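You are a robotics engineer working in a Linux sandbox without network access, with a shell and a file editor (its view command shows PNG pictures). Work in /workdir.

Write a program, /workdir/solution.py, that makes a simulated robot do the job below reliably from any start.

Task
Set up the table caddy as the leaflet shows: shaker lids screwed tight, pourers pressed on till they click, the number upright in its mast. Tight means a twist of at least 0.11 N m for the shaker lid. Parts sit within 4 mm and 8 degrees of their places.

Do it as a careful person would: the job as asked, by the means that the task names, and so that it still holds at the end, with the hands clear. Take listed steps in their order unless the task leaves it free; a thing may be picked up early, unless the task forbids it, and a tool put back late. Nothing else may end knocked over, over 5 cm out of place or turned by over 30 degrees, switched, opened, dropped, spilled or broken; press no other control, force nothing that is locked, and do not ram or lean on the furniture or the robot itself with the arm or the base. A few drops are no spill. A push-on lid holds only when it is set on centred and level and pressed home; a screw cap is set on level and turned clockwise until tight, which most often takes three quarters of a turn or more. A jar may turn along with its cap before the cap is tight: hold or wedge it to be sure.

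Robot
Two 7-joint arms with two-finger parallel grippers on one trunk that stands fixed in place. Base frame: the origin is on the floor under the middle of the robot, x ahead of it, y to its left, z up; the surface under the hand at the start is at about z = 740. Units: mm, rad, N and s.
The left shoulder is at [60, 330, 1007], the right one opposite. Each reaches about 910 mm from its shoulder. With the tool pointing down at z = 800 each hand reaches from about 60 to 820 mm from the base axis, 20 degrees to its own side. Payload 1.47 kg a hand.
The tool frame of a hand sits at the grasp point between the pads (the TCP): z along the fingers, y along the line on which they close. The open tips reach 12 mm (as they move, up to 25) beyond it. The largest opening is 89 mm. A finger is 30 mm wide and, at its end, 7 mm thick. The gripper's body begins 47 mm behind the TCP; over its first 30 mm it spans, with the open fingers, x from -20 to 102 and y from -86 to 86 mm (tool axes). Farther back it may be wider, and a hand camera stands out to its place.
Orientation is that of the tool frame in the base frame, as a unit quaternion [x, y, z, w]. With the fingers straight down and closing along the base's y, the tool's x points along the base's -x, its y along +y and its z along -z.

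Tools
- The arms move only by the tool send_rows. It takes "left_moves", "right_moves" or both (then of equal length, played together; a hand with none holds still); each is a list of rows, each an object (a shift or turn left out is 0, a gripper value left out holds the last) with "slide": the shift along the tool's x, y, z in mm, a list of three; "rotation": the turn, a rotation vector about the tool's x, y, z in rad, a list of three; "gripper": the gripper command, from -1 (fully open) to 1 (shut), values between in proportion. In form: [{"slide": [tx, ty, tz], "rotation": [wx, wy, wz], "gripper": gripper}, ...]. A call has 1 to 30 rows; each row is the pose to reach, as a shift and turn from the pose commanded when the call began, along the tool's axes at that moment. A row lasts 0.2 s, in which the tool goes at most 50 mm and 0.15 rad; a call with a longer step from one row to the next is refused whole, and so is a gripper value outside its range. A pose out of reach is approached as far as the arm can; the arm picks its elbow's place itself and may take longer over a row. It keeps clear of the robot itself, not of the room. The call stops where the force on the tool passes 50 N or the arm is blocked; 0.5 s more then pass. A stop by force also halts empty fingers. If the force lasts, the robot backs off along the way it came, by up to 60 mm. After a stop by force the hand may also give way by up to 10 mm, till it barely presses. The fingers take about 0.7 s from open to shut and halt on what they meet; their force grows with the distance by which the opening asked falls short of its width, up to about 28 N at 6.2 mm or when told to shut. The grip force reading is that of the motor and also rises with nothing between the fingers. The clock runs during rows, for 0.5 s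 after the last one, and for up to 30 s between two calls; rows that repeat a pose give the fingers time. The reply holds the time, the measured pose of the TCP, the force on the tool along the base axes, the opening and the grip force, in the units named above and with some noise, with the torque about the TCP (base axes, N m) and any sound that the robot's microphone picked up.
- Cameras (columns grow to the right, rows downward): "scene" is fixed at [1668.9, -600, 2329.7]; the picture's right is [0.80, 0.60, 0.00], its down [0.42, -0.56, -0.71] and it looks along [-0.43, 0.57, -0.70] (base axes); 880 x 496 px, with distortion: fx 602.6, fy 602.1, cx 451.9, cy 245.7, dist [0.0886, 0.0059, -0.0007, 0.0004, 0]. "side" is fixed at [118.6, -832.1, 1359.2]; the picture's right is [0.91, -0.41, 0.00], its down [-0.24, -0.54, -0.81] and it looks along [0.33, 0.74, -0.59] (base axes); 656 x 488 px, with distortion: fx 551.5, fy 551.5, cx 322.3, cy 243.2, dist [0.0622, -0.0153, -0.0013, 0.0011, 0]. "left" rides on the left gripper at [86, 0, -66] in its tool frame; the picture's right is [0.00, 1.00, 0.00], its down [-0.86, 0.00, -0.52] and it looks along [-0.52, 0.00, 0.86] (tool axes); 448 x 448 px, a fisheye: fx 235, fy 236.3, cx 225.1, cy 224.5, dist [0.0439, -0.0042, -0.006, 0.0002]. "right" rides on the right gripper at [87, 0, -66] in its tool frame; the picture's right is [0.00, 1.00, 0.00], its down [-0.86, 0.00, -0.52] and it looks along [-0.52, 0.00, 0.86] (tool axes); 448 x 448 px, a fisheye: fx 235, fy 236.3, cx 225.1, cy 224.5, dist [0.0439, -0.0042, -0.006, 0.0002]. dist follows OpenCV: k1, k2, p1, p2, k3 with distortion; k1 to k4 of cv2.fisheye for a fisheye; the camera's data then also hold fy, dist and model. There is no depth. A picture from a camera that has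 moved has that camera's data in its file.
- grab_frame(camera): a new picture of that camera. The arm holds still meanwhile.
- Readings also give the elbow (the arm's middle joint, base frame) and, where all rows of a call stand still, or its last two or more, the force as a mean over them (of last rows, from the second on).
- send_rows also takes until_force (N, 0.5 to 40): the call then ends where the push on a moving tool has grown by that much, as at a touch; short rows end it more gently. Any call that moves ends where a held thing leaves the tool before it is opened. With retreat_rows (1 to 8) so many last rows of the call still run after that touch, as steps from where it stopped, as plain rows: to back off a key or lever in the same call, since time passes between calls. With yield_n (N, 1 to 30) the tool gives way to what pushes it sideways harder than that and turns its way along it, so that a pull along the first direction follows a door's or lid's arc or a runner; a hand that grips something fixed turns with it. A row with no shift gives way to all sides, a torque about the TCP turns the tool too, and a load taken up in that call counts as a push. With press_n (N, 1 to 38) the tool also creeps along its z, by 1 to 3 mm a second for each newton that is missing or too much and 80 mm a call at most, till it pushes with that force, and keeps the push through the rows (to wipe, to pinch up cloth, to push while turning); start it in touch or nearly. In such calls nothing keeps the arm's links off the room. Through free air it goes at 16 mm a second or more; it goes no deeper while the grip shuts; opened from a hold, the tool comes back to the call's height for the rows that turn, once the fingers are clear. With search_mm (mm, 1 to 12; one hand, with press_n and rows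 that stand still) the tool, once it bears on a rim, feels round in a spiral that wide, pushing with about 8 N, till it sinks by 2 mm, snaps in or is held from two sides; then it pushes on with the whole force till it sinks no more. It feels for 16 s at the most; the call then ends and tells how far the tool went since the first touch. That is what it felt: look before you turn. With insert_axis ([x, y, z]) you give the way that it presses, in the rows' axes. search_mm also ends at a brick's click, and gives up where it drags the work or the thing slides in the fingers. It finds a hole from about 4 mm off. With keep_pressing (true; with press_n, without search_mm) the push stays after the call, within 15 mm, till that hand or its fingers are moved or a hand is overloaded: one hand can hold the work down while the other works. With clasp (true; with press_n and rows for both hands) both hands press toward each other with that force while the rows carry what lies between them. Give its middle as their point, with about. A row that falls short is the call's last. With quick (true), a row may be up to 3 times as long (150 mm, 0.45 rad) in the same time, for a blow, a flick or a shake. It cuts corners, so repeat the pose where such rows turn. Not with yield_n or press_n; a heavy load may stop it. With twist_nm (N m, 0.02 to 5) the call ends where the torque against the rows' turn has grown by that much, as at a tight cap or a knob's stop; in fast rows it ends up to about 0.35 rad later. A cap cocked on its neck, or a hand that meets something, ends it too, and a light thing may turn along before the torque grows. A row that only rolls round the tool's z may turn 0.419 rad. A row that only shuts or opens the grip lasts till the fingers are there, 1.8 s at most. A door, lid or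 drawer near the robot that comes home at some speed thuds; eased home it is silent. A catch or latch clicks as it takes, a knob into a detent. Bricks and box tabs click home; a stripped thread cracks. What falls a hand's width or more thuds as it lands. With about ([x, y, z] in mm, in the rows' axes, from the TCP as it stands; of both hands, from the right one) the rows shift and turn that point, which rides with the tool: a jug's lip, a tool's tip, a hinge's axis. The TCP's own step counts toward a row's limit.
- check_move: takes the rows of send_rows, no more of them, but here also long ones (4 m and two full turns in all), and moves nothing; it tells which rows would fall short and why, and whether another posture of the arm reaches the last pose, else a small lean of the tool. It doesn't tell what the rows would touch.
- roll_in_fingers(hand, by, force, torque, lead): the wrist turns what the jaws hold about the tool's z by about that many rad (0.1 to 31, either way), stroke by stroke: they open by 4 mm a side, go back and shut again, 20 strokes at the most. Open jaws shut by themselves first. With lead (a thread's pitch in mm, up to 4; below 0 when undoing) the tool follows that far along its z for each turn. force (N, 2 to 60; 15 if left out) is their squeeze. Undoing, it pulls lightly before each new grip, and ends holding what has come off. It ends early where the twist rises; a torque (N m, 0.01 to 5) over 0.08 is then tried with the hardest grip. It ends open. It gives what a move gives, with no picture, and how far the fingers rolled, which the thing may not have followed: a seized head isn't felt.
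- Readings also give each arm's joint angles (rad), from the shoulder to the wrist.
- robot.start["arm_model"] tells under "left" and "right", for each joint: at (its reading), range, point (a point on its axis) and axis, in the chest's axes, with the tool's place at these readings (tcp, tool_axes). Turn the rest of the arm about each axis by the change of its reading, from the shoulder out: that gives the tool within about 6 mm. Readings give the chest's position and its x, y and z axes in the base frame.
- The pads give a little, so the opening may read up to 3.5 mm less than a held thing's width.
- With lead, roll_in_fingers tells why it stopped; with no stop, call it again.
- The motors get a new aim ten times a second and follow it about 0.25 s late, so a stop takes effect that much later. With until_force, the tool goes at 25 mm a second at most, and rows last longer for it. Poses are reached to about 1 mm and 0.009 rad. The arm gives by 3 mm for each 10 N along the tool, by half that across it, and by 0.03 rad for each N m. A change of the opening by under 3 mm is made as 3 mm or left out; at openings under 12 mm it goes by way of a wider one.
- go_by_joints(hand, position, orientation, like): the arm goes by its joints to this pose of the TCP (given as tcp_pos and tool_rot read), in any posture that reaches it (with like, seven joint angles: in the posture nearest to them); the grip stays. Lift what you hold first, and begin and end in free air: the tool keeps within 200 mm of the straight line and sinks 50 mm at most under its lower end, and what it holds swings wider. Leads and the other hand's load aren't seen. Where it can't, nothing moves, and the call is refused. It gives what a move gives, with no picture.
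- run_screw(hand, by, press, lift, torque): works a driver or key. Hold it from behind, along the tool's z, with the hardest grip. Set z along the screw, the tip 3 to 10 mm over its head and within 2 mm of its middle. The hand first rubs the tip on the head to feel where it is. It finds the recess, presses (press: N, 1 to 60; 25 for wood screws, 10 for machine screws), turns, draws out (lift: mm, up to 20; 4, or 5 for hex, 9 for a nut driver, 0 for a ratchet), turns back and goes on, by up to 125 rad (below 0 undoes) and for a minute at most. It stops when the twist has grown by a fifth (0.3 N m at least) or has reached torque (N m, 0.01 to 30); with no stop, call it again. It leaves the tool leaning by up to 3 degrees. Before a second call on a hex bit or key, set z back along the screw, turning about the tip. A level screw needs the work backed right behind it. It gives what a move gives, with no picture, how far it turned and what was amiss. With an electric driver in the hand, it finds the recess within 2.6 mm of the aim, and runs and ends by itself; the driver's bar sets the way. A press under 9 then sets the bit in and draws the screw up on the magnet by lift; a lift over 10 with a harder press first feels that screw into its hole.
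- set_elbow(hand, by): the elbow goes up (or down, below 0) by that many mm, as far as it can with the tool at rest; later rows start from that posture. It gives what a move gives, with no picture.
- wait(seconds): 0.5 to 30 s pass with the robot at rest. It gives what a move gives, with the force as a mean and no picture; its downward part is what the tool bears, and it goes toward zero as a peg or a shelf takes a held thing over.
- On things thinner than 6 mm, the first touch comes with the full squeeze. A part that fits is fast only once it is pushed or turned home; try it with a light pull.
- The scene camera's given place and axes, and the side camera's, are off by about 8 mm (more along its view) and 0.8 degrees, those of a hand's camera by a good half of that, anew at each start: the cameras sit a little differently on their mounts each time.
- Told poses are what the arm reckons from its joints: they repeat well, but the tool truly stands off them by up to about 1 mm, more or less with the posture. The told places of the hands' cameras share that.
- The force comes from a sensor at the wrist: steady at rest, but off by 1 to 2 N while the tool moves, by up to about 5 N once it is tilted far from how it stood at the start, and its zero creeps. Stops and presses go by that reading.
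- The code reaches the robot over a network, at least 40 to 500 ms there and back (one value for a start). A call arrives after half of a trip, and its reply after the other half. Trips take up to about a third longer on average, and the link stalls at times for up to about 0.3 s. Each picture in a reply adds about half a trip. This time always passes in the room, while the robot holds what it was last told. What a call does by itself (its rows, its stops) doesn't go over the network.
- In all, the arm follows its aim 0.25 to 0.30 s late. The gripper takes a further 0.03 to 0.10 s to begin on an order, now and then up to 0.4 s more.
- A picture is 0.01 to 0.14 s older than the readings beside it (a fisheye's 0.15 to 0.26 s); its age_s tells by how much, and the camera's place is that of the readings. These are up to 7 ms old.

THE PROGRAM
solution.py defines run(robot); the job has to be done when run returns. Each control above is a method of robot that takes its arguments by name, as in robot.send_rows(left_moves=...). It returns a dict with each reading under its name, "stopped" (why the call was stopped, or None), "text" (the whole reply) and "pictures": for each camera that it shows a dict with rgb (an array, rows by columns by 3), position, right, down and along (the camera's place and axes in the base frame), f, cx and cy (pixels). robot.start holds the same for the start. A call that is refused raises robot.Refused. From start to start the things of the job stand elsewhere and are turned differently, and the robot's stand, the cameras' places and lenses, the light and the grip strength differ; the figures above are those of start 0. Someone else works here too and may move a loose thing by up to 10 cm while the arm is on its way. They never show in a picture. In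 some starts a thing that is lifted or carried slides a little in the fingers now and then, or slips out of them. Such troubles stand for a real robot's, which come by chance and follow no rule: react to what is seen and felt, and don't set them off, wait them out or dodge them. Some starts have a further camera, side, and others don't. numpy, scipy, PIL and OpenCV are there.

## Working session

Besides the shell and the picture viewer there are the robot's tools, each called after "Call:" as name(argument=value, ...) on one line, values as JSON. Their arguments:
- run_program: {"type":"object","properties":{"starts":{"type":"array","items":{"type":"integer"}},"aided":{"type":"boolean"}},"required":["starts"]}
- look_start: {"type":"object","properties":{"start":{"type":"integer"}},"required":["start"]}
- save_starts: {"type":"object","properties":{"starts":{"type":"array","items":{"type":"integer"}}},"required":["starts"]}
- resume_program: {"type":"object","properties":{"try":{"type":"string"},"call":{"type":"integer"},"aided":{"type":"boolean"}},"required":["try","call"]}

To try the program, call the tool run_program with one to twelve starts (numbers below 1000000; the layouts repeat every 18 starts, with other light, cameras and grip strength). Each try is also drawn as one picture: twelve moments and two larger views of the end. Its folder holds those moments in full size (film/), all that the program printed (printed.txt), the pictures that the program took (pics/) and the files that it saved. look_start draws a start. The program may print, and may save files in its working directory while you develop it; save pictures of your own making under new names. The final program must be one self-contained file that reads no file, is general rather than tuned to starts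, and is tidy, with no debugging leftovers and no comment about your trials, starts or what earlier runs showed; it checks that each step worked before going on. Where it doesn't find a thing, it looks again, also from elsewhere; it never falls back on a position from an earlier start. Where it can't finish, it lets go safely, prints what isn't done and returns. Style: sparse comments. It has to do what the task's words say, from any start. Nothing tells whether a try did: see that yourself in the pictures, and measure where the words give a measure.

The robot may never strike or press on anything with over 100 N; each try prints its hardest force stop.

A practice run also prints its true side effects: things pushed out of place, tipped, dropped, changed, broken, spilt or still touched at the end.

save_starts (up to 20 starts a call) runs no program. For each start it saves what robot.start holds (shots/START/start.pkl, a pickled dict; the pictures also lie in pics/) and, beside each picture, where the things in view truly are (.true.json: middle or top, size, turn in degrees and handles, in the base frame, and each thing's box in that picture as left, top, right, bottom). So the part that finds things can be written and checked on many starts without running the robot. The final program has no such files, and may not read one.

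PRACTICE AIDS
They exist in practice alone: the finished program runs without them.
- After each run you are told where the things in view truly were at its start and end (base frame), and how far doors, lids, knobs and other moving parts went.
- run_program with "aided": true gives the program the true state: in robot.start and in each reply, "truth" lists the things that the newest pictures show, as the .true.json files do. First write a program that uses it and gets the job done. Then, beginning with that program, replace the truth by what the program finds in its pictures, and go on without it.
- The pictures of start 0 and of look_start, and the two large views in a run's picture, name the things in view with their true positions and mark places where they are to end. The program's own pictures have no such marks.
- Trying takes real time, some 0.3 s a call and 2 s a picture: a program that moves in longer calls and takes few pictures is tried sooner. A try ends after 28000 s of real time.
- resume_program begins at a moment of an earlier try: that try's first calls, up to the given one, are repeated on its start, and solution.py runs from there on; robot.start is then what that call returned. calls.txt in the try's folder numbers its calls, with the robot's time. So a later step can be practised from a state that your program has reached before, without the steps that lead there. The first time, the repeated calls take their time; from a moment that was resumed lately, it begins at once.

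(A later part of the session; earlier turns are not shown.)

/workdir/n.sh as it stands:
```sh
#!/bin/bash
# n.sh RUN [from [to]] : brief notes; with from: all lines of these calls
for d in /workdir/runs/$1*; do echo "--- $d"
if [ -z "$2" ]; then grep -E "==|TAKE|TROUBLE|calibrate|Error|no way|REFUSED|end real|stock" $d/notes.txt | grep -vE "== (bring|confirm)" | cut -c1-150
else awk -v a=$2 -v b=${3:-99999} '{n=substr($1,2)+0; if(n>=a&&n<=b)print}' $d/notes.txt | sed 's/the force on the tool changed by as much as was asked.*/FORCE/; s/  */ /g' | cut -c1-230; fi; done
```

Call:
run_program(starts=[0,1,2], aided=true)

```text
start 0: the program ran to its end; ended at 769 s after 383 calls; force stops 0; side effects: tc oil top is still touched; picture: runs/023_start0/film.png
truly, at the start (base frame, mm): table caddy middle [349.0, -108.0, 756.0], turned 173.0 degrees; cheese shaker middle [357.0, 268.0, 777.0], turned 34.0 degrees; chili shaker middle [524.0, 119.0, 777.0], turned 66.0 degrees; herb shaker middle [332.0, 129.0, 777.0], turned -65.0 degrees; oil cruet middle [370.0, 25.0, 793.0], turned 67.0 degrees; vinegar cruet middle [510.0, -9.0, 793.0], turned -47.0 degrees; number mast middle [503.0, -245.0, 815.0], turned -96.0 degrees; table number card middle [494.0, -330.0, 776.0], turned -96.0 degrees; shaker lid middle [322.0, -335.0, 749.0], turned -35.0 degrees; shaker lid middle [577.0, -235.0, 749.0], turned 84.0 degrees; shaker lid middle [410.0, -291.0, 749.0], turned -101.0 degrees; pourer middle [300.0, -265.0, 755.0], turned 7.0 degrees; pourer middle [383.0, -478.0, 755.0], turned 168.0 degrees; caddy leaflet middle [692.0, 30.0, 873.0], turned -88.0 degrees; number holder middle [499.0, -290.0, 751.0], turned -96.0 degrees
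truly, at the end (base frame, mm): table caddy middle [349.0, -109.0, 756.0], turned 173.0 degrees; cheese shaker middle [423.0, -82.0, 785.0], turned 5.0 degrees; chili shaker middle [355.0, -74.0, 785.0], turned 27.0 degrees; herb shaker middle [287.0, -66.0, 785.0], turned -87.0 degrees; oil cruet middle [412.0, -155.0, 802.0], turned 66.0 degrees; vinegar cruet middle [277.0, -136.0, 801.0], turned -47.0 degrees; number mast middle [503.0, -245.0, 815.0], turned -96.0 degrees; table number card middle [494.0, -330.0, 776.0], turned -96.0 degrees; shaker lid middle [355.0, -74.0, 819.0], turned -175.0 degrees; shaker lid middle [423.0, -82.0, 819.0], turned -99.0 degrees; shaker lid middle [287.0, -66.0, 819.0], turned 144.0 degrees; pourer middle [412.0, -156.0, 870.0], turned -147.0 degrees; pourer middle [383.0, -478.0, 755.0], turned 168.0 degrees; number holder middle [499.0, -290.0, 751.0], turned -96.0 degrees; caddy leaflet middle [692.0, 30.0, 873.0], turned -88.0 degrees
EXC **k)
  File "solution.py", line 1317, in press_pourer
    hand.move(raised(hand.pose, 20), 8)
    ~~~~~~~~~^^^^^^^^^^^^^^^^^^^^^^^^^^
  File "solution.py", line 688, in move
    raise Trouble(f'the {self.name} hand was stopped: {stopped}')
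<run_path>.Trouble: the left hand was stopped: out of reach

start 1: the program ran to its end; ended at 706 s after 431 calls; force stops 0; side effects: tc oil top is still touched; picture: runs/023_start1/film.png
truly, at the start (base frame, mm): table caddy middle [629.0, -37.0, 756.0], turned -91.0 degrees; cheese shaker middle [749.0, -54.0, 777.0], turned 104.0 degrees; chili shaker middle [596.0, 263.0, 777.0], turned 101.0 degrees; herb shaker middle [720.0, 145.0, 777.0], turned 130.0 degrees; oil cruet middle [488.0, -92.0, 793.0], turned 13.0 degrees; vinegar cruet middle [559.0, 170.0, 793.0], turned -119.0 degrees; number mast middle [722.0, -267.0, 815.0], turned -110.0 degrees; table number card middle [693.0, -346.0, 776.0], turned -110.0 degrees; shaker lid middle [441.0, 86.0, 749.0], turned -144.0 degrees; shaker lid middle [574.0, -315.0, 749.0], turned 63.0 degrees; shaker lid middle [483.0, -210.0, 749.0], turned -44.0 degrees; pourer middle [466.0, -442.0, 755.0], turned -171.0 degrees; pourer middle [572.0, -199.0, 755.0], turned -145.0 degrees; number holder middle [707.0, -309.0, 751.0], turned -110.0 degrees
truly, at the end (base frame, mm): table caddy middle [629.0, -37.0, 756.0], turned -90.0 degrees; cheese shaker middle [594.0, 30.0, 785.0], turned 30.0 degrees; chili shaker middle [593.0, -37.0, 785.0], turned -15.0 degrees; herb shaker middle [593.0, -106.0, 785.0], turned 99.0 degrees; oil cruet middle [666.0, 33.0, 802.0], turned 17.0 degrees; vinegar cruet middle [665.0, -105.0, 801.0], turned -149.0 degrees; number mast middle [722.0, -267.0, 815.0], turned -110.0 degrees; table number card middle [693.0, -346.0, 776.0], turned -110.0 degrees; shaker lid middle [594.0, 30.0, 819.0], turned 9.0 degrees; shaker lid middle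 [593.0, -37.0, 819.0], turned 155.0 degrees; shaker lid middle [593.0, -106.0, 819.0], turned -77.0 degrees; pourer middle [664.0, 35.0, 871.0], turned 158.0 degrees; pourer middle [569.0, -266.0, 755.0], turned 10.0 degrees; caddy leaflet middle [898.0, 19.0, 873.0], turned -90.0 degrees; number holder middle [707.0, -309.0, 751.0], turned -110.0 degrees; portion collar middle [540.0, 480.0, 746.0], turned -90.0 degrees
EXC *k)
  File "solution.py", line 1317, in press_pourer
    hand.move(raised(hand.pose, 20), 8)
    ~~~~~~~~~^^^^^^^^^^^^^^^^^^^^^^^^^^
  File "solution.py", line 688, in move
    raise Trouble(f'the {self.name} hand was stopped: {stopped}')
<run_path>.Trouble: the right hand was stopped: out of reach

start 2: the program ran to its end; ended at 553 s after 301 calls; force stops 0; side effects: none; picture: runs/023_start2/film.png
truly, at the start (base frame, mm): table caddy middle [580.0, 44.0, 756.0], turned 3.0 degrees; cheese shaker middle [564.0, -154.0, 777.0], turned 171.0 degrees; chili shaker middle [623.0, 349.0, 777.0], turned -175.0 degrees; herb shaker middle [654.0, -143.0, 777.0], turned 123.0 degrees; oil cruet middle [704.0, 274.0, 793.0], turned 93.0 degrees; vinegar cruet middle [753.0, 166.0, 793.0], turned -63.0 degrees; number mast middle [719.0, -248.0, 815.0], turned -79.0 degrees; table number card middle [735.0, -332.0, 776.0], turned -79.0 degrees; shaker lid middle [504.0, -320.0, 749.0], turned -142.0 degrees; shaker lid middle [501.0, -416.0, 749.0], turned -140.0 degrees; shaker lid middle [610.0, -361.0, 749.0], turned 131.0 degrees; pourer middle [530.0, -247.0, 755.0], turned 161.0 degrees; pourer middle [746.0, -98.0, 755.0], turned -55.0 degrees
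truly, at the end (base frame, mm): table caddy middle [581.0, 44.0, 756.0], turned 3.0 degrees; cheese shaker middle [514.0, 6.0, 785.0], turned 161.0 degrees; chili shaker middle [584.0, 9.0, 785.0], turned 174.0 degrees; herb shaker middle [651.0, 14.0, 785.0], turned 114.0 degrees; oil cruet middle [704.0, 274.0, 793.0], turned 93.0 degrees; vinegar cruet middle [753.0, 166.0, 793.0], turned -63.0 degrees; number mast middle [719.0, -248.0, 815.0], turned -79.0 degrees; table number card middle [735.0, -332.0, 776.0], turned -79.0 degrees; shaker lid middle [651.0, 14.0, 819.0], turned -33.0 degrees; shaker lid middle [584.0, 9.0, 819.0], turned 36.0 degrees; shaker lid middle [514.0, 6.0, 819.0], turned -48.0 degrees; pourer middle [530.0, -247.0, 755.0], turned 161.0 degrees; pourer middle [746.0, -98.0, 755.0], turned -55.0 degrees; caddy leaflet middle [904.0, 2.0, 873.0], turned -89.0 degrees; number holder middle [727.0, -292.0, 751.0], turned -79.0 degrees; portion collar middle [540.0, 480.0, 746.0], turned -90.0 degrees
EXC  screw_lid
    return self.confirm(hand, goal)
           ~~~~~~~~~~~~^^^^^^^^^^^^
  File "solution.py", line 1396, in g
    r=f(*a,**k)
  File "solution.py", line 1236, in confirm
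    raise Trouble(f'the {thing.name} does not sit in its place')
<run_path>.Trouble: the lid does not sit in its place
```

```bash
cd /workdir && ./n.sh 023
```

```text
--- /workdir/runs/023_start0
[31 50s] calibrate [-1.2  0.7 -1.2  0.3 -0.  -0.4] [ 348.8 -107.8    3. ] [0.22, 0.19, 0.22, 0.2, 0.26, 0.32]
[56 86s] calibrate [-2.5  8.  -3.1  0.7  0.4  0.2] [ 348.6 -108.7    3. ] [0.27, 0.25, 0.21, 0.22, 0.22, 0.27]
[56 86s] stock [] [('caddy', [349.0, -108.0, 740.0]), ('leaflet', [599.0, 26.0, 740.0]), ('holder', [498.0, -291.0, 740.0]), ('mast', [503.0, -246.0, 
[56 86s] == seat_jar cheese
[57 86s] TAKE cheese right cost 2.2 yaw -10 lean 0 set -10
[79 146s] == seat_jar chili
[83 153s] TAKE chili left cost 1.8 yaw 40 lean 0 set 20
[103 188s] == seat_jar herbs
[107 196s] TAKE herbs right cost 2.2 yaw -20 lean 0 set -20
[128 234s] == screw_lid cheese
[129 234s] TAKE lid right cost 1.5 yaw 0 lean -8 set 20
[147 268s] == tighten right 
[187 364s] == screw_lid chili
[188 364s] TAKE lid right cost 2.0 yaw -30 lean -16 set 20
[205 394s] == tighten right 
[250 500s] == screw_lid herbs
[254 507s] TAKE lid left cost 2.7 yaw -50 lean 8 set 30
[272 542s] == tighten left 
[312 637s] == seat_jar oil
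[316 645s] TAKE oil right cost 0.2 yaw 90 lean 0 set 90
[336 681s] == seat_jar vinegar
[340 688s] TAKE vinegar left cost 0.1 yaw -100 lean 0 set -100
[360 725s] == press_pourer oil
[361 725s] TAKE pourer left cost 5.2 yaw 188 lean 48 set -150
[383 769s] TROUBLE Trouble the left hand was stopped: out of reach
[383 769s] end real 622
--- /workdir/runs/023_start1
[31 40s] calibrate [ 1.7 -0.9  2.5  0.6 -0.8  0.5] [630.1 -37.1   4.7] [0.17, 0.27, 0.22, 0.24, 0.32, 0.37]
[56 68s] calibrate [-2.   4.   3.6  0.1  0.1 -0.4] [629.9 -36.5   4.7] [0.2, 0.18, 0.21, 0.19, 0.23, 0.25]
[56 68s] stock [] [('caddy', [630.0, -37.0, 740.0]), ('leaflet', [805.0, 18.0, 740.0]), ('holder', [707.0, -309.0, 740.0]), ('mast', [723.0, -267.0, 7
[56 68s] == seat_jar cheese
[57 68s] TAKE cheese right cost 3.8 yaw 10 lean 16 set -20
[77 116s] == seat_jar chili
[82 124s] TAKE chili left cost 1.8 yaw 70 lean 0 set 70
[103 154s] == seat_jar herbs
[104 154s] TAKE herbs left cost 3.1 yaw -50 lean 8 set -70
[126 186s] == screw_lid cheese
[131 195s] TAKE lid right cost 0.4 yaw 120 lean 0 set 120
[149 221s] == tighten right 
[189 306s] == screw_lid chili
[190 306s] TAKE lid right cost 1.0 yaw 100 lean 0 set 120
[208 331s] == tighten right 
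[263 441s] == screw_lid herbs
[264 441s] TAKE lid right cost 1.4 yaw -30 lean -8 set 120
[281 467s] == tighten right 
[316 540s] == seat_jar oil
[320 546s] TAKE oil left cost 0.8 yaw 0 lean 8 set 0
[341 578s] == seat_jar vinegar
[346 586s] TAKE vinegar right cost 1.4 yaw 30 lean 8 set 0
[366 617s] == press_pourer oil
[366 617s] == stopovers pourer 
[367 617s] TAKE pourer right cost 4.4 yaw -143 lean 0 set 280
[378 634s] == put_down right  
[387 644s]   no way pourer right cost 1.7 yaw 101 lean 48 set 150
[387 644s]   no way pourer right cost 1.9 yaw 101 lean 55 set 150
[387 644s]   no way pourer right cost 2.2 yaw 101 lean 62 set 150
[387 644s] == stopovers pourer 
[388 644s] TAKE pourer right cost 1.6 yaw 6 lean -8 set 460
[399 659s] == put_down right  
[409 671s] TAKE pourer right cost 1.9 yaw 100 lean 48 set 150
[431 706s] TROUBLE Trouble the right hand was stopped: out of reach
[431 706s] end real 591
--- /workdir/runs/023_start2
[32 46s] calibrate [-4.5  2.   3.8 -0.7  0.6  0.6] [580.3  44.6   0.1] [0.16, 0.17, 0.14, 0.22, 0.23, 0.32]
[57 78s] calibrate [ 4.5 -2.2 -4.1  0.2 -0.1  1. ] [581.7  44.2   0.1] [0.21, 0.29, 0.25, 0.34, 0.45, 0.45]
[57 78s] stock [] [('caddy', [581.0, 44.0, 740.0]), ('leaflet', [812.0, 0.0, 740.0]), ('holder', [728.0, -293.0, 740.0]), ('mast', [720.0, -249.0, 745
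[57 78s] == seat_jar cheese
[58 78s] TAKE cheese right cost 1.5 yaw -30 lean 0 set -30
[77 126s] == seat_jar chili
[81 133s] TAKE chili left cost 1.5 yaw 10 lean 0 set 10
[100 162s] == seat_jar herbs
[104 170s] TAKE herbs right cost 2.3 yaw 0 lean 0 set 0
[123 199s] == screw_lid cheese
[124 199s] TAKE lid right cost 0.3 yaw 30 lean 0 set 30
[141 227s] == tighten right 
[176 306s] == screw_lid chili
[177 306s] TAKE lid right cost 1.5 yaw 30 lean -8 set 30
[195 337s] == tighten right 
[240 432s] == screw_lid herbs
[241 432s] TAKE lid right cost 2.2 yaw 100 lean 16 set 30
[261 465s] == tighten right 
[301 552s] TROUBLE Trouble the lid does not sit in its place
[301 552s] end real 477
```

```bash
cd /workdir && ./n.sh 023_start0 57 187
```

```text
--- /workdir/runs/023_start0
[57 86s] TAKE cheese right cost 2.2 yaw -10 lean 0 set -10
[58 107s] > r 1 {'g': -0.49} [ 350.5 -360. 1010.4] -135.3 -0.0 F [0.0, 0.4, 0.0] Tz 0.01 w 66.0 j67 [1.433, 1.785] 
[60 113s] > r 22 [353.7 163.7 883.6] -30.7 -0.1 F [-0.3, -0.4, -0.1] Tz 0.0 w 66.0 j67 [1.187, 1.124] 
[61 115s] > r 6 [355.9 268.4 861.9] -10.1 0.1 F [0.2, 0.0, 0.0] Tz 0.01 w 66.0 j67 [1.326, 0.949] 
[62 117s] > r 3 [356.4 268.4 850.2] -10.1 0.1 F [0.1, -0.1, 0.2] Tz 0.0 w 66.0 j67 [1.306, 0.942] 
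[63 117s] look 13
[63 117s] fit 0 cheese v 13 (12, 12, 0, 0, 0, 0) score 0.46 seen 1.00 d [ 0.3 -0.9 0. ] err [-0.2 -0.4 0. ] tilt 0.0/0
[64 119s] > r 3 [357.4 267.3 837.9] -9.6 -0.1 F [0.0, 0.0, 0.0] Tz 0.02 w 66.0 j67 [1.276, 0.918] 
[65 122s] > r 11 {'until_force': 8} [355.9 267.7 795.1] -10.1 0.1 F [-0.2, 0.3, 0.2] Tz 0.0 w 66.0 j67 [1.197, 0.925] 
[66 122s] look 14
[66 122s] fit 1 cheese v 14 (5, 5, 0, 0, 0, 0) score 0.46 seen 1.00 d [-0.4 -0.1 0. ] err [-0.6 -0.6 0. ] tilt 0.0/0
[67 124s] > r 1 {'g': 1} [355.9 267.7 795.3] -10.1 0.1 F [-0.4, -0.3, 0.2] Tz 0.0 w 48.1 j67 [1.197, 0.925] 
[68 126s] > r 5 [355.9 267.5 822.8] -10.1 0.1 F [0.3, -0.3, -1.5] Tz 0.0 w 48.1 j67 [1.246, 0.935] 
[68 126s] == bring right 
[70 128s] > r 4 [357. 267.6 858.1] -10.1 0.1 F [-0.4, 0.1, -1.3] Tz 0.02 w 48.1 j67 [1.314, 0.948] 
[71 132s] > r 15 [418.9 -82.1 903.4] -10.1 0.0 F [0.3, 0.4, -1.4] Tz 0.0 w 48.1 j67 [0.953, 0.511] 
[72 134s] > r 5 [420.4 -81.4 838.7] -10.1 0.0 F [0.3, 0.1, -1.7] Tz 0.01 w 48.1 j67 [0.78, 0.449] 
[73 134s] look 15
[73 134s] fit 2 cheese v 15 (5, 0, 10, 0, 6, 0) score 0.59 seen 0.56 d [0.6 0. 1.1] err [-0.5 -0.6 0.5] tilt 0.1/0
[73 134s] fit 3 cheese v 15 (1.5, 2, 1.5, 0, 2, 0) score 0.65 seen 0.57 d [-0.1 -0.6 0.1] err [-0.6 -1.2 0.5] tilt 0.2/0
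[73 134s] fit 4 caddy v 15 (12, 12, 0, 0, 0, 4) score 0.69 seen 0.34 d [-0.5 -0.6 0. ] err [-0.8 -0.9 0. ] tilt 0.0/0
[73 134s] fit 5 caddy v 15 (1.5, 1.5, 2, 0.5, 0.5, 0.5) score 0.70 seen 0.34 d [-0.2 0.1 0.6] err [-0.8 -0.8 0.6] tilt 0.5/0
[74 136s] > r 3 [419.8 -82.1 838.4] -10.1 0.0 F [0.1, 0.1, -1.3] Tz 0.0 w 48.1 j67 [0.778, 0.449] 
[75 138s] > r 6 [418.4 -82. 838.2] -9.6 0.3 F [0.1, -0.1, -1.3] Tz 0.01 w 48.1 j67 [0.763, 0.445] 
[76 143s] > r 18 {'until_force': 4} [419.2 -82. 802.7] -10.1 0.7 F [0.2, -0.3, 0.3] Tz 0.0 w 48.1 j67 [0.696, 0.367] FORCE
[76 143s] == confirm right 
[77 144s] > r 1 {'g': -0.4} [419.2 -81.9 802.7] -10.1 0.7 F [-0.2, -0.2, 0.4] Tz 0.01 w 62.1 j67 [0.696, 0.367] 
[78 146s] > r 6 [419.3 -82.2 857.3] -10.1 0.7 F [0.1, 0.0, 0.4] Tz 0.0 w 62.1 j67 [0.81, 0.49] 
[79 146s] look 16
[79 146s] fit 6 caddy v 16 (6, 6, 0, 0, 0, 4) score 0.77 seen 0.66 d [-0.3 -0.2 0. ] err [-1. -1.1 0. ] tilt 0.0/0
[79 146s] fit 7 cheese v 16 (5, 5, 4, 0, 0, 0) score 0.59 seen 1.00 d [ 1.1 -0.2 1.8] err [ 1. -1.1 1.8] tilt 0.0/0
[79 146s] == seat_jar chili
[81 149s] > r 4 [419.1 -82.1 894.1] -10.1 0.7 F [-0.4, -0.1, 0.1] Tz 0.01 w 62.1 j67 [0.902, 0.541] 
[82 153s] > r 18 [ 310.4 -450.7 1049.4] -50.1 -0.1 F [0.2, 0.0, 0.2] Tz 0.0 w 62.1 j67 [1.463, 0.208] 
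[83 153s] TAKE chili left cost 1.8 yaw 40 lean 0 set 20
[84 155s] > l 1 {'g': -0.49} [ 310.7 449.9 1049.9] 50.1 -0.0 F [-0.1, 0.0, -0.2] Tz 0.0 w 66.0 j67 [1.518, 0.812] 
[86 160s] > l 18 [523.5 118.8 875. ] 40.1 0.0 F [0.0, 0.1, -0.1] Tz 0.0 w 66.0 j67 [0.885, 1.089] 
[87 162s] > l 3 [525. 119.6 849.5] 40.1 0.0 F [-0.2, 0.1, -0.1] Tz 0.0 w 66.0 j67 [0.822, 1.077] 
[88 162s] look 17
[88 162s] fit 8 chili v 17 (12, 12, 0, 0, 0, 0) score 0.67 seen 1.00 d [-0.7 -0.9 0. ] err [-0.4 -0.5 0. ] tilt 0.0/0
[89 164s] > l 3 [523.2 118.9 837.9] 39.6 -0.0 F [-0.1, 0.0, 0.1] Tz 0.0 w 66.0 j67 [0.778, 1.063] 
[90 167s] > l 11 {'until_force': 8} [523.9 118.2 795.7] 40.1 0.0 F [0.0, 0.1, 0.0] Tz 0.0 w 66.0 j67 [0.688, 1.061] 
[91 167s] look 18
[91 167s] fit 9 chili v 18 (5, 5, 0, 0, 0, 0) score 0.67 seen 0.94 d [ 0.2 -0.3 0. ] err [-0.2 -0.8 0. ] tilt 0.0/0
[92 169s] > l 1 {'g': 1} [523.9 118.3 795.7] 40.1 0.0 F [0.0, 0.0, 0.1] Tz -0.01 w 48.1 j67 [0.688, 1.061] 
[93 171s] > l 5 [523.8 118.6 823.2] 40.1 0.0 F [0.1, 0.0, -1.6] Tz 0.0 w 48.1 j67 [0.754, 1.072] 
[93 171s] == bring left 
[95 173s] > l 3 [523.7 118.2 847.1] 40.1 0.0 F [0.1, -0.2, -1.5] Tz 0.0 w 48.1 j67 [0.815, 1.082] 
[96 177s] > l 12 [352.1 -73.3 898.8] 20.1 -0.1 F [0.1, 0.1, -1.4] Tz 0.0 w 48.1 j67 [0.923, 1.302] 
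[97 178s] > l 4 [352.6 -74.3 839.4] 20.1 0.2 F [0.0, 0.0, -1.4] Tz 0.0 w 48.1 j67 [0.782, 1.307] 
[98 178s] look 19
[98 178s] fit 10 chili v 19 (5, 0, 10, 0, 6, 0) score 0.57 seen 0.52 d [0.1 0. 0.1] err [-1.5 -0.3 -0.2] tilt 0.4/0
[98 178s] fit 11 chili v 19 (1.5, 2, 1.5, 0, 2, 0) score 0.65 seen 0.52 d [ 0.2 -0.6 0.3] err [-1.1 -0.7 0.1] tilt 0.3/0
[98 178s] fit 12 caddy v 19 (12, 12, 0, 0, 0, 4) score 0.73 seen 0.43 d [0.5 0.7 0. ] err [-0.5 -0.4 0. ] tilt 0.0/0
[98 178s] fit 13 caddy v 19 (1.5, 1.5, 2, 0.5, 0.5, 0.5) score 0.78 seen 0.42 d [-0. 0.1 0.4] err [-0.5 -0.2 0.4] tilt 0.3/0
[99 181s] > l 3 [352.8 -73.1 839.9] 19.6 -0.2 F [0.2, -0.3, -1.6] Tz 0.0 w 48.1 j67 [0.782, 1.286] 
[100 185s] > l 18 {'until_force': 4} [353.1 -73.7 803.7] 20.1 -0.2 F [0.3, -0.2, -0.1] Tz -0.01 w 48.1 j67 [0.688, 1.299] FORCE
[100 185s] == confirm left 
[101 186s] > l 1 {'g': -0.4} [353. -73.8 803.7] 20.1 -0.2 F [0.0, 0.0, 0.1] Tz 0.0 w 62.1 j67 [0.688, 1.299] 
[102 188s] > l 6 [353. -73.8 858.5] 20.1 -0.2 F [0.1, 0.0, 0.0] Tz 0.0 w 62.1 j67 [0.829, 1.297] 
[103 188s] look 20
[103 188s] fit 14 caddy v 20 (6, 6, 0, 0, 0, 4) score 0.78 seen 0.61 d [-0.2 0.2 0. ] err [-0.7 -0.2 0. ] tilt 0.0/0
[103 188s] fit 15 chili v 20 (5, 5, 4, 0, 0, 0) score 0.59 seen 1.00 d [ 0.7 -0.3 0.3] err [-0.6 0.2 0.3] tilt 0.0/0
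[103 188s] == seat_jar herbs
[105 191s] > l 4 [353.2 -73.6 904.1] 20.1 -0.2 F [-0.1, 0.0, -0.1] Tz 0.0 w 62.1 j67 [0.949, 1.295] 
[106 196s] > l 22 [ 310.1 449.9 1049.5] 49.7 0.0 F [0.0, -0.1, 0.0] Tz 0.0 w 62.1 j67 [1.546, 0.871] 
[107 196s] TAKE herbs right cost 2.2 yaw -20 lean 0 set -20
[108 198s] > r 1 {'g': -0.49} [ 310.2 -450.4 1049.4] -50.1 -0.1 F [0.2, 0.0, 0.3] Tz 0.01 w 66.0 j67 [1.463, 0.208] 
[110 204s] > r 22 [329.9 76.7 901.4] -22.8 0.2 F [0.1, 0.0, -0.1] Tz 0.0 w 66.0 j67 [1.222, 0.803] 
[111 206s] > r 4 [331.3 129.3 882.6] -19.8 -0.2 F [0.0, 0.0, -0.2] Tz 0.02 w 66.0 j67 [1.23, 0.819] 
[112 207s] > r 4 [332.2 128.7 850.5] -20.3 0.1 F [0.1, 0.1, 0.0] Tz 0.01 w 66.0 j67 [1.164, 0.798] 
[113 207s] look 21
[113 207s] fit 16 herbs v 21 (12, 12, 0, 0, 0, 0) score 0.64 seen 1.00 d [ 0.2 -1.2 0. ] err [-0. -1.1 0. ] tilt 0.0/0
[114 210s] > r 3 [332.2 127.9 837.7] -19.8 -0.2 F [-0.2, 0.3, 0.1] Tz 0.02 w 66.0 j67 [1.152, 0.78] 
[115 213s] > r 11 {'until_force': 8} [331.7 128.1 795.1] -19.8 -0.2 F [0.0, -0.1, -0.1] Tz 0.01 w 66.0 j67 [1.084, 0.747] 
[116 213s] look 22
[116 213s] fit 17 herbs v 22 (5, 5, 0, 0, 0, 0) score 0.54 seen 0.98 d [-0.4 -0.1 0. ] err [-0.4 -1.1 0. ] tilt 0.0/0
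[117 215s] > r 1 {'g': 1} [331.5 128.5 795.4] -20.1 0.1 F [0.0, 0.0, 0.1] Tz 0.01 w 48.1 j67 [1.086, 0.759] 
[118 217s] > r 5 [331.3 128. 823.4] -20.0 0.5 F [0.3, 0.2, -1.7] Tz 0.0 w 48.1 j67 [1.119, 0.777] 
[118 217s] == bring right 
[120 219s] > r 4 [331.4 127.7 873.5] -20.1 0.5 F [0.4, 0.1, -1.5] Tz 0.01 w 48.1 j67 [1.204, 0.815] 
[121 222s] > r 10 [285.7 -65.2 874.5] -20.0 -0.3 F [0.0, 0.2, -1.4] Tz 0.01 w 48.1 j67 [1.117, 0.559] 
[122 224s] > r 4 [284.8 -65. 839.5] -19.9 0.1 F [0.0, 0.1, -1.4] Tz 0.02 w 48.1 j67 [0.995, 0.539] 
[123 224s] look 23
[123 224s] fit 18 herbs v 23 (5, 0, 10, 0, 6, 0) score 0.61 seen 0.56 d [ 0.4 -0. 1. ] err [-0.5 -0.2 0.1] tilt 0.3/1
[123 224s] fit 19 herbs v 23 (1.5, 2, 1.5, 0, 2, 0) score 0.63 seen 0.57 d [-0. -0.3 0.1] err [-0.6 -0.5 0.2] tilt 0.3/1
[123 224s] fit 20 caddy v 23 (12, 12, 0, 0, 0, 4) score 0.74 seen 0.45 d [-0. -1.1 0. ] err [-0.7 -1.3 0. ] tilt 0.0/0
[123 224s] fit 21 caddy v 23 (1.5, 1.5, 2, 0.5, 0.5, 0.5) score 0.77 seen 0.45 d [0.2 0.1 0.5] err [-0.5 -1.2 0.5] tilt 0.1/0
[124 226s] > r 3 [284.7 -64.7 839.2] -19.9 0.5 F [0.2, 0.1, -1.2] Tz 0.02 w 48.1 j67 [0.993, 0.546] 
[125 230s] > r 18 {'until_force': 4} [284.7 -65.1 803.2] -19.9 0.5 F [0.2, 0.1, 0.1] Tz 0.02 w 48.1 j67 [0.883, 0.508] FORCE
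[125 230s] == confirm right 
[126 232s] > r 1 {'g': -0.4} [284.7 -65.1 803.2] -19.9 0.5 F [-0.2, 0.0, 0.1] Tz 0.01 w 62.1 j67 [0.881, 0.508] 
[127 234s] > r 6 [285.3 -65.4 857.9] -19.9 -0.1 F [0.1, 0.2, -0.2] Tz 0.02 w 62.1 j67 [1.052, 0.555] 
[128 234s] look 24
[128 234s] fit 22 caddy v 24 (6, 6, 0, 0, 0, 4) score 0.75 seen 0.49 d [ 0.1 -0.1 0. ] err [-0.6 -1.3 0. ] tilt 0.0/0
[128 234s] fit 23 herbs v 24 (5, 5, 4, 0, 0, 0) score 0.57 seen 1.00 d [0.7 0.4 0.8] err [ 0.1 -0.6 0.8] tilt 0.0/0
[128 234s] == screw_lid cheese
[129 234s] TAKE lid right cost 1.5 yaw 0 lean -8 set 20
[130 237s] > r 1 {'g': -0.44} [285.3 -65.4 857.9] -19.9 -0.1 F [-0.1, -0.1, 0.2] Tz 0.01 w 65.1 j67 [1.052, 0.555] 
[132 239s] > r 4 [285.4 -64.6 890.5] -19.9 -0.1 F [0.0, 0.0, -0.3] Tz 0.01 w 65.1 j67 [1.159, 0.571] 
[133 243s] > r 15 [ 577.7 -236.7 937.5] -0.0 -7.7 F [-0.2, -0.1, -0.1] Tz 0.02 w 65.1 j67 [1.368, -0.173] 
[134 245s] > r 7 [ 578.5 -235.5 811.6] 0.0 -8.1 F [0.1, -0.2, 0.0] Tz 0.0 w 65.1 j67 [1.131, -0.265] 
[135 245s] look 25
[135 245s] fit 24 lid v 25 (12, 12, 0, 0, 0, 6) score 0.81 seen 1.00 d [-1.5 -0.7 0. ] err [-0.8 -1.1 0. ] tilt 0.0/0
[136 247s] > r 3 [ 576.3 -236.2 799.8] 0.0 -8.1 F [0.0, 0.0, 0.0] Tz 0.01 w 65.1 j67 [1.107, -0.276] 
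[137 250s] > r 9 {'until_force': 8} [ 576.4 -236.1 766.1] -0.0 -7.7 F [0.3, -0.1, -0.1] Tz 0.02 w 65.1 j67 [1.037, -0.302] 
[138 250s] look 26
[138 250s] fit 25 lid v 26 (5, 5, 0, 0, 0, 6) score 0.71 seen 1.00 d [-0.8 -0.2 0. ] err [-1.6 -1.3 0. ] tilt 0.0/0
[139 253s] > r 1 {'g': 1} [ 576.4 -236.1 766.2] -0.0 -7.7 F [-0.1, 0.0, 0.0] Tz 0.02 w 46.7 j67 [1.037, -0.302] 
[140 255s] > r 5 [ 576.6 -235.9 794.3] -0.0 -7.7 F [0.1, 0.1, -0.7] Tz 0.02 w 46.7 j67 [1.086, -0.281] 
[140 255s] == bring right 
[142 257s] > r 7 [ 576.9 -235.5 931.1] -0.1 -7.9 F [0.1, 0.0, -0.4] Tz 0.0 w 46.5 j67 [1.358, -0.173] 
[143 260s] > r 11 [385. -97.1 883.5] 20.2 -7.4 F [-0.1, -0.1, -0.3] Tz 0.02 w 46.5 j67 [0.986, 0.304] 
[144 262s] > r 3 [384.9 -97.2 878. ] 19.8 -7.7 F [-0.2, 0.1, -0.5] Tz 0.01 w 46.5 j67 [0.981, 0.281] 
[145 262s] look 27
[145 262s] fit 26 lid v 27 (5, 0, 10, 0, 6, 0) score 0.59 seen 0.76 d [3.2 0. 2.3] err [ 0.9 -0.6 2.1] tilt 0.4/1
[145 262s] fit 27 lid v 27 (1.5, 2, 1.5, 0, 2, 0) score 0.66 seen 0.77 d [-0.3 -0.5 -0.2] err [ 0.9 -1.1 1.9] tilt 0.3/1
[145 262s] fit 28 caddy v 27 (12, 12, 0, 0, 0, 4) score 0.70 seen 0.47 d [0.5 0.5 0. ] err [-0. -0.9 0. ] tilt 0.0/0
[145 262s] fit 29 cheese v 27 (5, 5, 0, 0, 0, 0) score 0.53 seen 1.00 d [-1.3 0.2 0. ] err [ 0.7 -0.8 0. ] tilt 0.0/0
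[145 262s] fit 30 cheese v 27 (1.5, 1.5, 2, 0, 0, 0) score 0.57 seen 1.00 d [0.5 0.2 1.7] err [ 1.2 -0.6 1.7] tilt 0.0/0
[146 265s] > r 5 [419.1 -82.2 857.1] 19.8 -8.0 F [-0.2, 0.1, -0.1] Tz 0.02 w 46.5 j67 [1.007, -0.038] 
[147 268s] > r 17 {'until_force': 4} [419.3 -83.2 842.1] 20.3 -7.9 F [-0.2, -0.1, 0.1] Tz 0.03 w 46.5 j67 [0.974, -0.072] FORCE
[147 268s] == tighten right 
[148 270s] > r 4 {'press_n': 8.0, 'keep_pressing': True} [419.7 -83.1 842. ] 20.2 -7.8 F [-0.9, -2.3, 7.2] Tz 0.02 w 46.5 j67 [0.974, -0.072] 
[149 273s] > r 13 {'press_n': 8.0, 'twist_nm': 0.17} [420.5 -80.3 840.9] -49.6 -8.1 F [-1.7, -0.2, 6.4] Tz 0.03 w 46.5 j67 [0.949, 0.869] 
[150 275s] > r 1 {'g': -0.34} [420.4 -80.3 840.9] -49.6 -8.1 F [-0.1, 0.1, -0.1] Tz 0.0 w 59.6 j67 [0.948, 0.869] 
[151 279s] > r 13 [418.6 -83.5 838. ] 30.6 -8.5 F [-0.5, 0.0, -0.2] Tz 0.01 w 59.6 j67 [0.976, -0.239] 
[152 281s] > r 1 {'g': 1} [418.6 -83.4 838.2] 30.5 -8.4 F [-0.3, -0.3, -0.1] Tz 0.0 w 46.7 j67 [0.976, -0.239] 
[153 282s] > r 4 {'press_n': 8.0, 'keep_pressing': True} [418.8 -83.3 838.1] 30.5 -8.2 F [-2.1, -0.6, 7.0] Tz 0.01 w 46.7 j67 [0.974, -0.241] 
[154 286s] > r 14 {'press_n': 8.0, 'twist_nm': 0.17} [419.8 -79.8 837. ] -49.6 -7.8 F [-2.1, 0.8, 6.8] Tz 0.03 w 46.7 j67 [0.967, 0.841] 
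[155 288s] > r 1 {'g': -0.34} [419.8 -79.7 836.9] -49.7 -7.7 F [-0.1, 0.2, -0.4] Tz 0.01 w 60.0 j67 [0.967, 0.845] 
[156 291s] > r 13 [419.9 -84.6 837.6] 30.0 -8.2 F [-0.2, 0.1, -0.4] Tz 0.01 w 60.0 j67 [0.977, -0.25] 
[157 293s] > r 1 {'g': 1} [419.8 -84.4 837.6] 30.0 -8.3 F [-0.2, 0.4, -0.2] Tz 0.01 w 46.5 j67 [0.977, -0.248] 
[158 295s] > r 4 {'press_n': 8.0, 'keep_pressing': True} [419.6 -84. 837.2] 30.0 -8.1 F [-1.8, -0.4, 7.0] Tz -0.01 w 46.0 j67 [0.976, -0.246] 
[159 298s] > r 14 {'press_n': 8.0, 'twist_nm': 0.17} [420.3 -81.1 836.5] -49.4 -8.5 F [-3.3, 2.3, 6.5] Tz 0.03 w 46.0 j67 [1.0, 0.815] 
[160 300s] > r 1 {'g': -0.34} [420.2 -81.2 836.5] -49.4 -8.5 F [-0.2, 0.0, -0.4] Tz 0.0 w 59.1 j67 [1.0, 0.819] 
[161 304s] > r 13 [419.5 -84.5 836.7] 30.0 -7.5 F [-0.1, 0.2, -0.3] Tz 0.01 w 59.6 j67 [0.967, -0.269] 
[162 306s] > r 1 {'g': 1} [419.5 -84.5 836.8] 30.3 -7.5 F [-0.3, -0.1, -0.2] Tz 0.0 w 46.7 j67 [0.967, -0.274] 
[163 308s] > r 4 {'press_n': 8.0, 'keep_pressing': True} [419.8 -84.1 836.7] 30.4 -7.5 F [-4.5, -0.8, 8.0] Tz -0.01 w 46.7 j67 [0.969, -0.279] 
[164 311s] > r 14 {'press_n': 8.0, 'twist_nm': 0.17} [420.2 -80.3 835.7] -49.5 -7.8 F [-4.0, 3.0, 8.6] Tz 0.02 w 46.7 j67 [1.007, 0.81] 
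[165 313s] > r 1 {'g': -0.34} [420. -80.6 835.7] -49.5 -7.6 F [-0.1, -0.2, -0.5] Tz 0.0 w 60.0 j67 [1.007, 0.812] 
[166 317s] > r 13 [419.9 -85.3 835.1] 29.9 -7.8 F [-0.1, -0.1, -0.3] Tz 0.01 w 60.0 j67 [0.983, -0.298] 
[167 319s] > r 1 {'g': 1} [419.7 -85.2 835.1] 29.9 -7.8 F [-0.5, 0.2, -0.3] Tz 0.01 w 46.0 j67 [0.983, -0.297] 
[168 320s] > r 4 {'press_n': 8.0, 'keep_pressing': True} [419.7 -85. 835. ] 29.9 -7.7 F [-2.3, -0.4, 6.7] Tz -0.03 w 46.0 j67 [0.983, -0.297] 
[169 324s] > r 14 {'press_n': 8.0, 'twist_nm': 0.17} [420.4 -81.2 834.4] -49.0 -8.3 F [-5.2, 2.6, 9.4] Tz 0.03 w 46.0 j67 [1.035, 0.777] 
[170 326s] > r 1 {'g': -0.34} [420.3 -81.2 834.3] -49.4 -8.0 F [0.0, -0.1, -0.5] Tz 0.0 w 59.1 j67 [1.035, 0.784] 
[171 329s] > r 13 [420.2 -85.1 834. ] 30.1 -7.7 F [-0.2, 0.0, -0.3] Tz 0.01 w 59.1 j67 [0.99, -0.318] 
[172 331s] > r 1 {'g': 1} [420.1 -84.9 834.2] 30.1 -7.7 F [-0.2, -0.2, -0.4] Tz 0.0 w 46.7 j67 [0.991, -0.316] 
[173 333s] > r 4 {'press_n': 8.0, 'keep_pressing': True} [420.4 -84.4 833.9] 30.2 -7.6 F [-2.8, -0.2, 7.0] Tz 0.0 w 46.7 j67 [0.99, -0.321] 
[174 337s] > r 14 {'press_n': 8.0, 'twist_nm': 0.17} [420.7 -81.6 833. ] -49.2 -7.9 F [-3.9, 2.6, 9.1] Tz 0.02 w 46.7 j67 [1.042, 0.763] 
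[175 338s] > r 1 {'g': -0.34} [420.6 -81.9 833. ] -49.3 -7.8 F [-0.3, -0.2, -0.5] Tz -0.01 w 60.0 j67 [1.042, 0.764] 
[176 342s] > r 13 [419.4 -84.8 833.5] 30.0 -8.0 F [0.0, 0.0, 0.1] Tz 0.02 w 60.0 j67 [1.004, -0.326] 
[177 344s] > r 1 {'g': 1} [419.4 -84.8 833.5] 29.9 -8.0 F [-0.5, 0.4, -0.1] Tz 0.02 w 46.0 j67 [1.004, -0.326] 
[178 346s] > r 4 {'press_n': 8.0, 'keep_pressing': True} [419.5 -84.6 833.5] 29.9 -8.2 F [-3.8, -1.5, 7.8] Tz -0.01 w 46.0 j67 [1.007, -0.325] 
[179 349s] > r 14 {'press_n': 8.0, 'twist_nm': 0.17} [419.9 -80.8 832.6] -49.2 -8.1 F [-2.1, 1.4, 6.5] Tz 0.11 w 46.0 j67 [1.052, 0.75] 
[180 351s] > r 1 {'g': -0.34} [419.7 -80.7 832.5] -49.2 -8.1 F [-0.1, -0.2, -0.4] Tz 0.01 w 59.1 j67 [1.052, 0.752] 
[181 355s] > r 13 [420.5 -85. 833.1] 29.9 -8.0 F [-0.3, 0.1, 0.1] Tz 0.0 w 59.1 j67 [1.007, -0.34] 
[182 357s] > r 1 {'g': 1} [420.4 -84.8 833.2] 29.9 -7.8 F [-0.4, 0.2, -0.2] Tz 0.01 w 46.7 j67 [1.007, -0.339] 
[183 358s] > r 4 {'press_n': 8.0, 'keep_pressing': True} [420.4 -84.5 832.9] 30.0 -7.7 F [-2.2, -0.5, 6.6] Tz 0.0 w 46.7 j67 [1.005, -0.339] 
[184 361s] > r 14 {'press_n': 8.0, 'twist_nm': 0.17} [420.1 -83.2 832.5] 13.1 -7.8 F [-0.8, -0.9, 0.4] Tz -0.02 w 46.7 j67 [1.035, -0.115] the torque grew by the amount asked; the commanded pose is 
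[184 361s] == confirm right 
[185 362s] > r 1 {'g': -0.37} [420.2 -83. 832.5] 13.1 -7.8 F [-0.5, 0.0, -0.1] Tz 0.01 w 60.7 j67 [1.037, -0.115] 
[186 364s] > r 6 [420.3 -83.2 877.2] 13.2 -7.8 F [-0.5, 0.3, -0.1] Tz 0.01 w 60.7 j67 [1.124, -0.063] 
[187 364s] look 28
[187 364s] fit 31 caddy v 28 (6, 6, 0, 0, 0, 4) score 0.75 seen 0.59 d [-0.1 -0.1 0. ] err [-0.1 -1. 0. ] tilt 0.0/0
[187 364s] fit 32 lid v 28 (5, 5, 4, 0, 0, 0) score 0.40 seen 1.00 d [2.4 0.3 1.6] err [ 1.1 -0.5 1.6] tilt 0.0/0
[187 364s] == screw_lid chili
```

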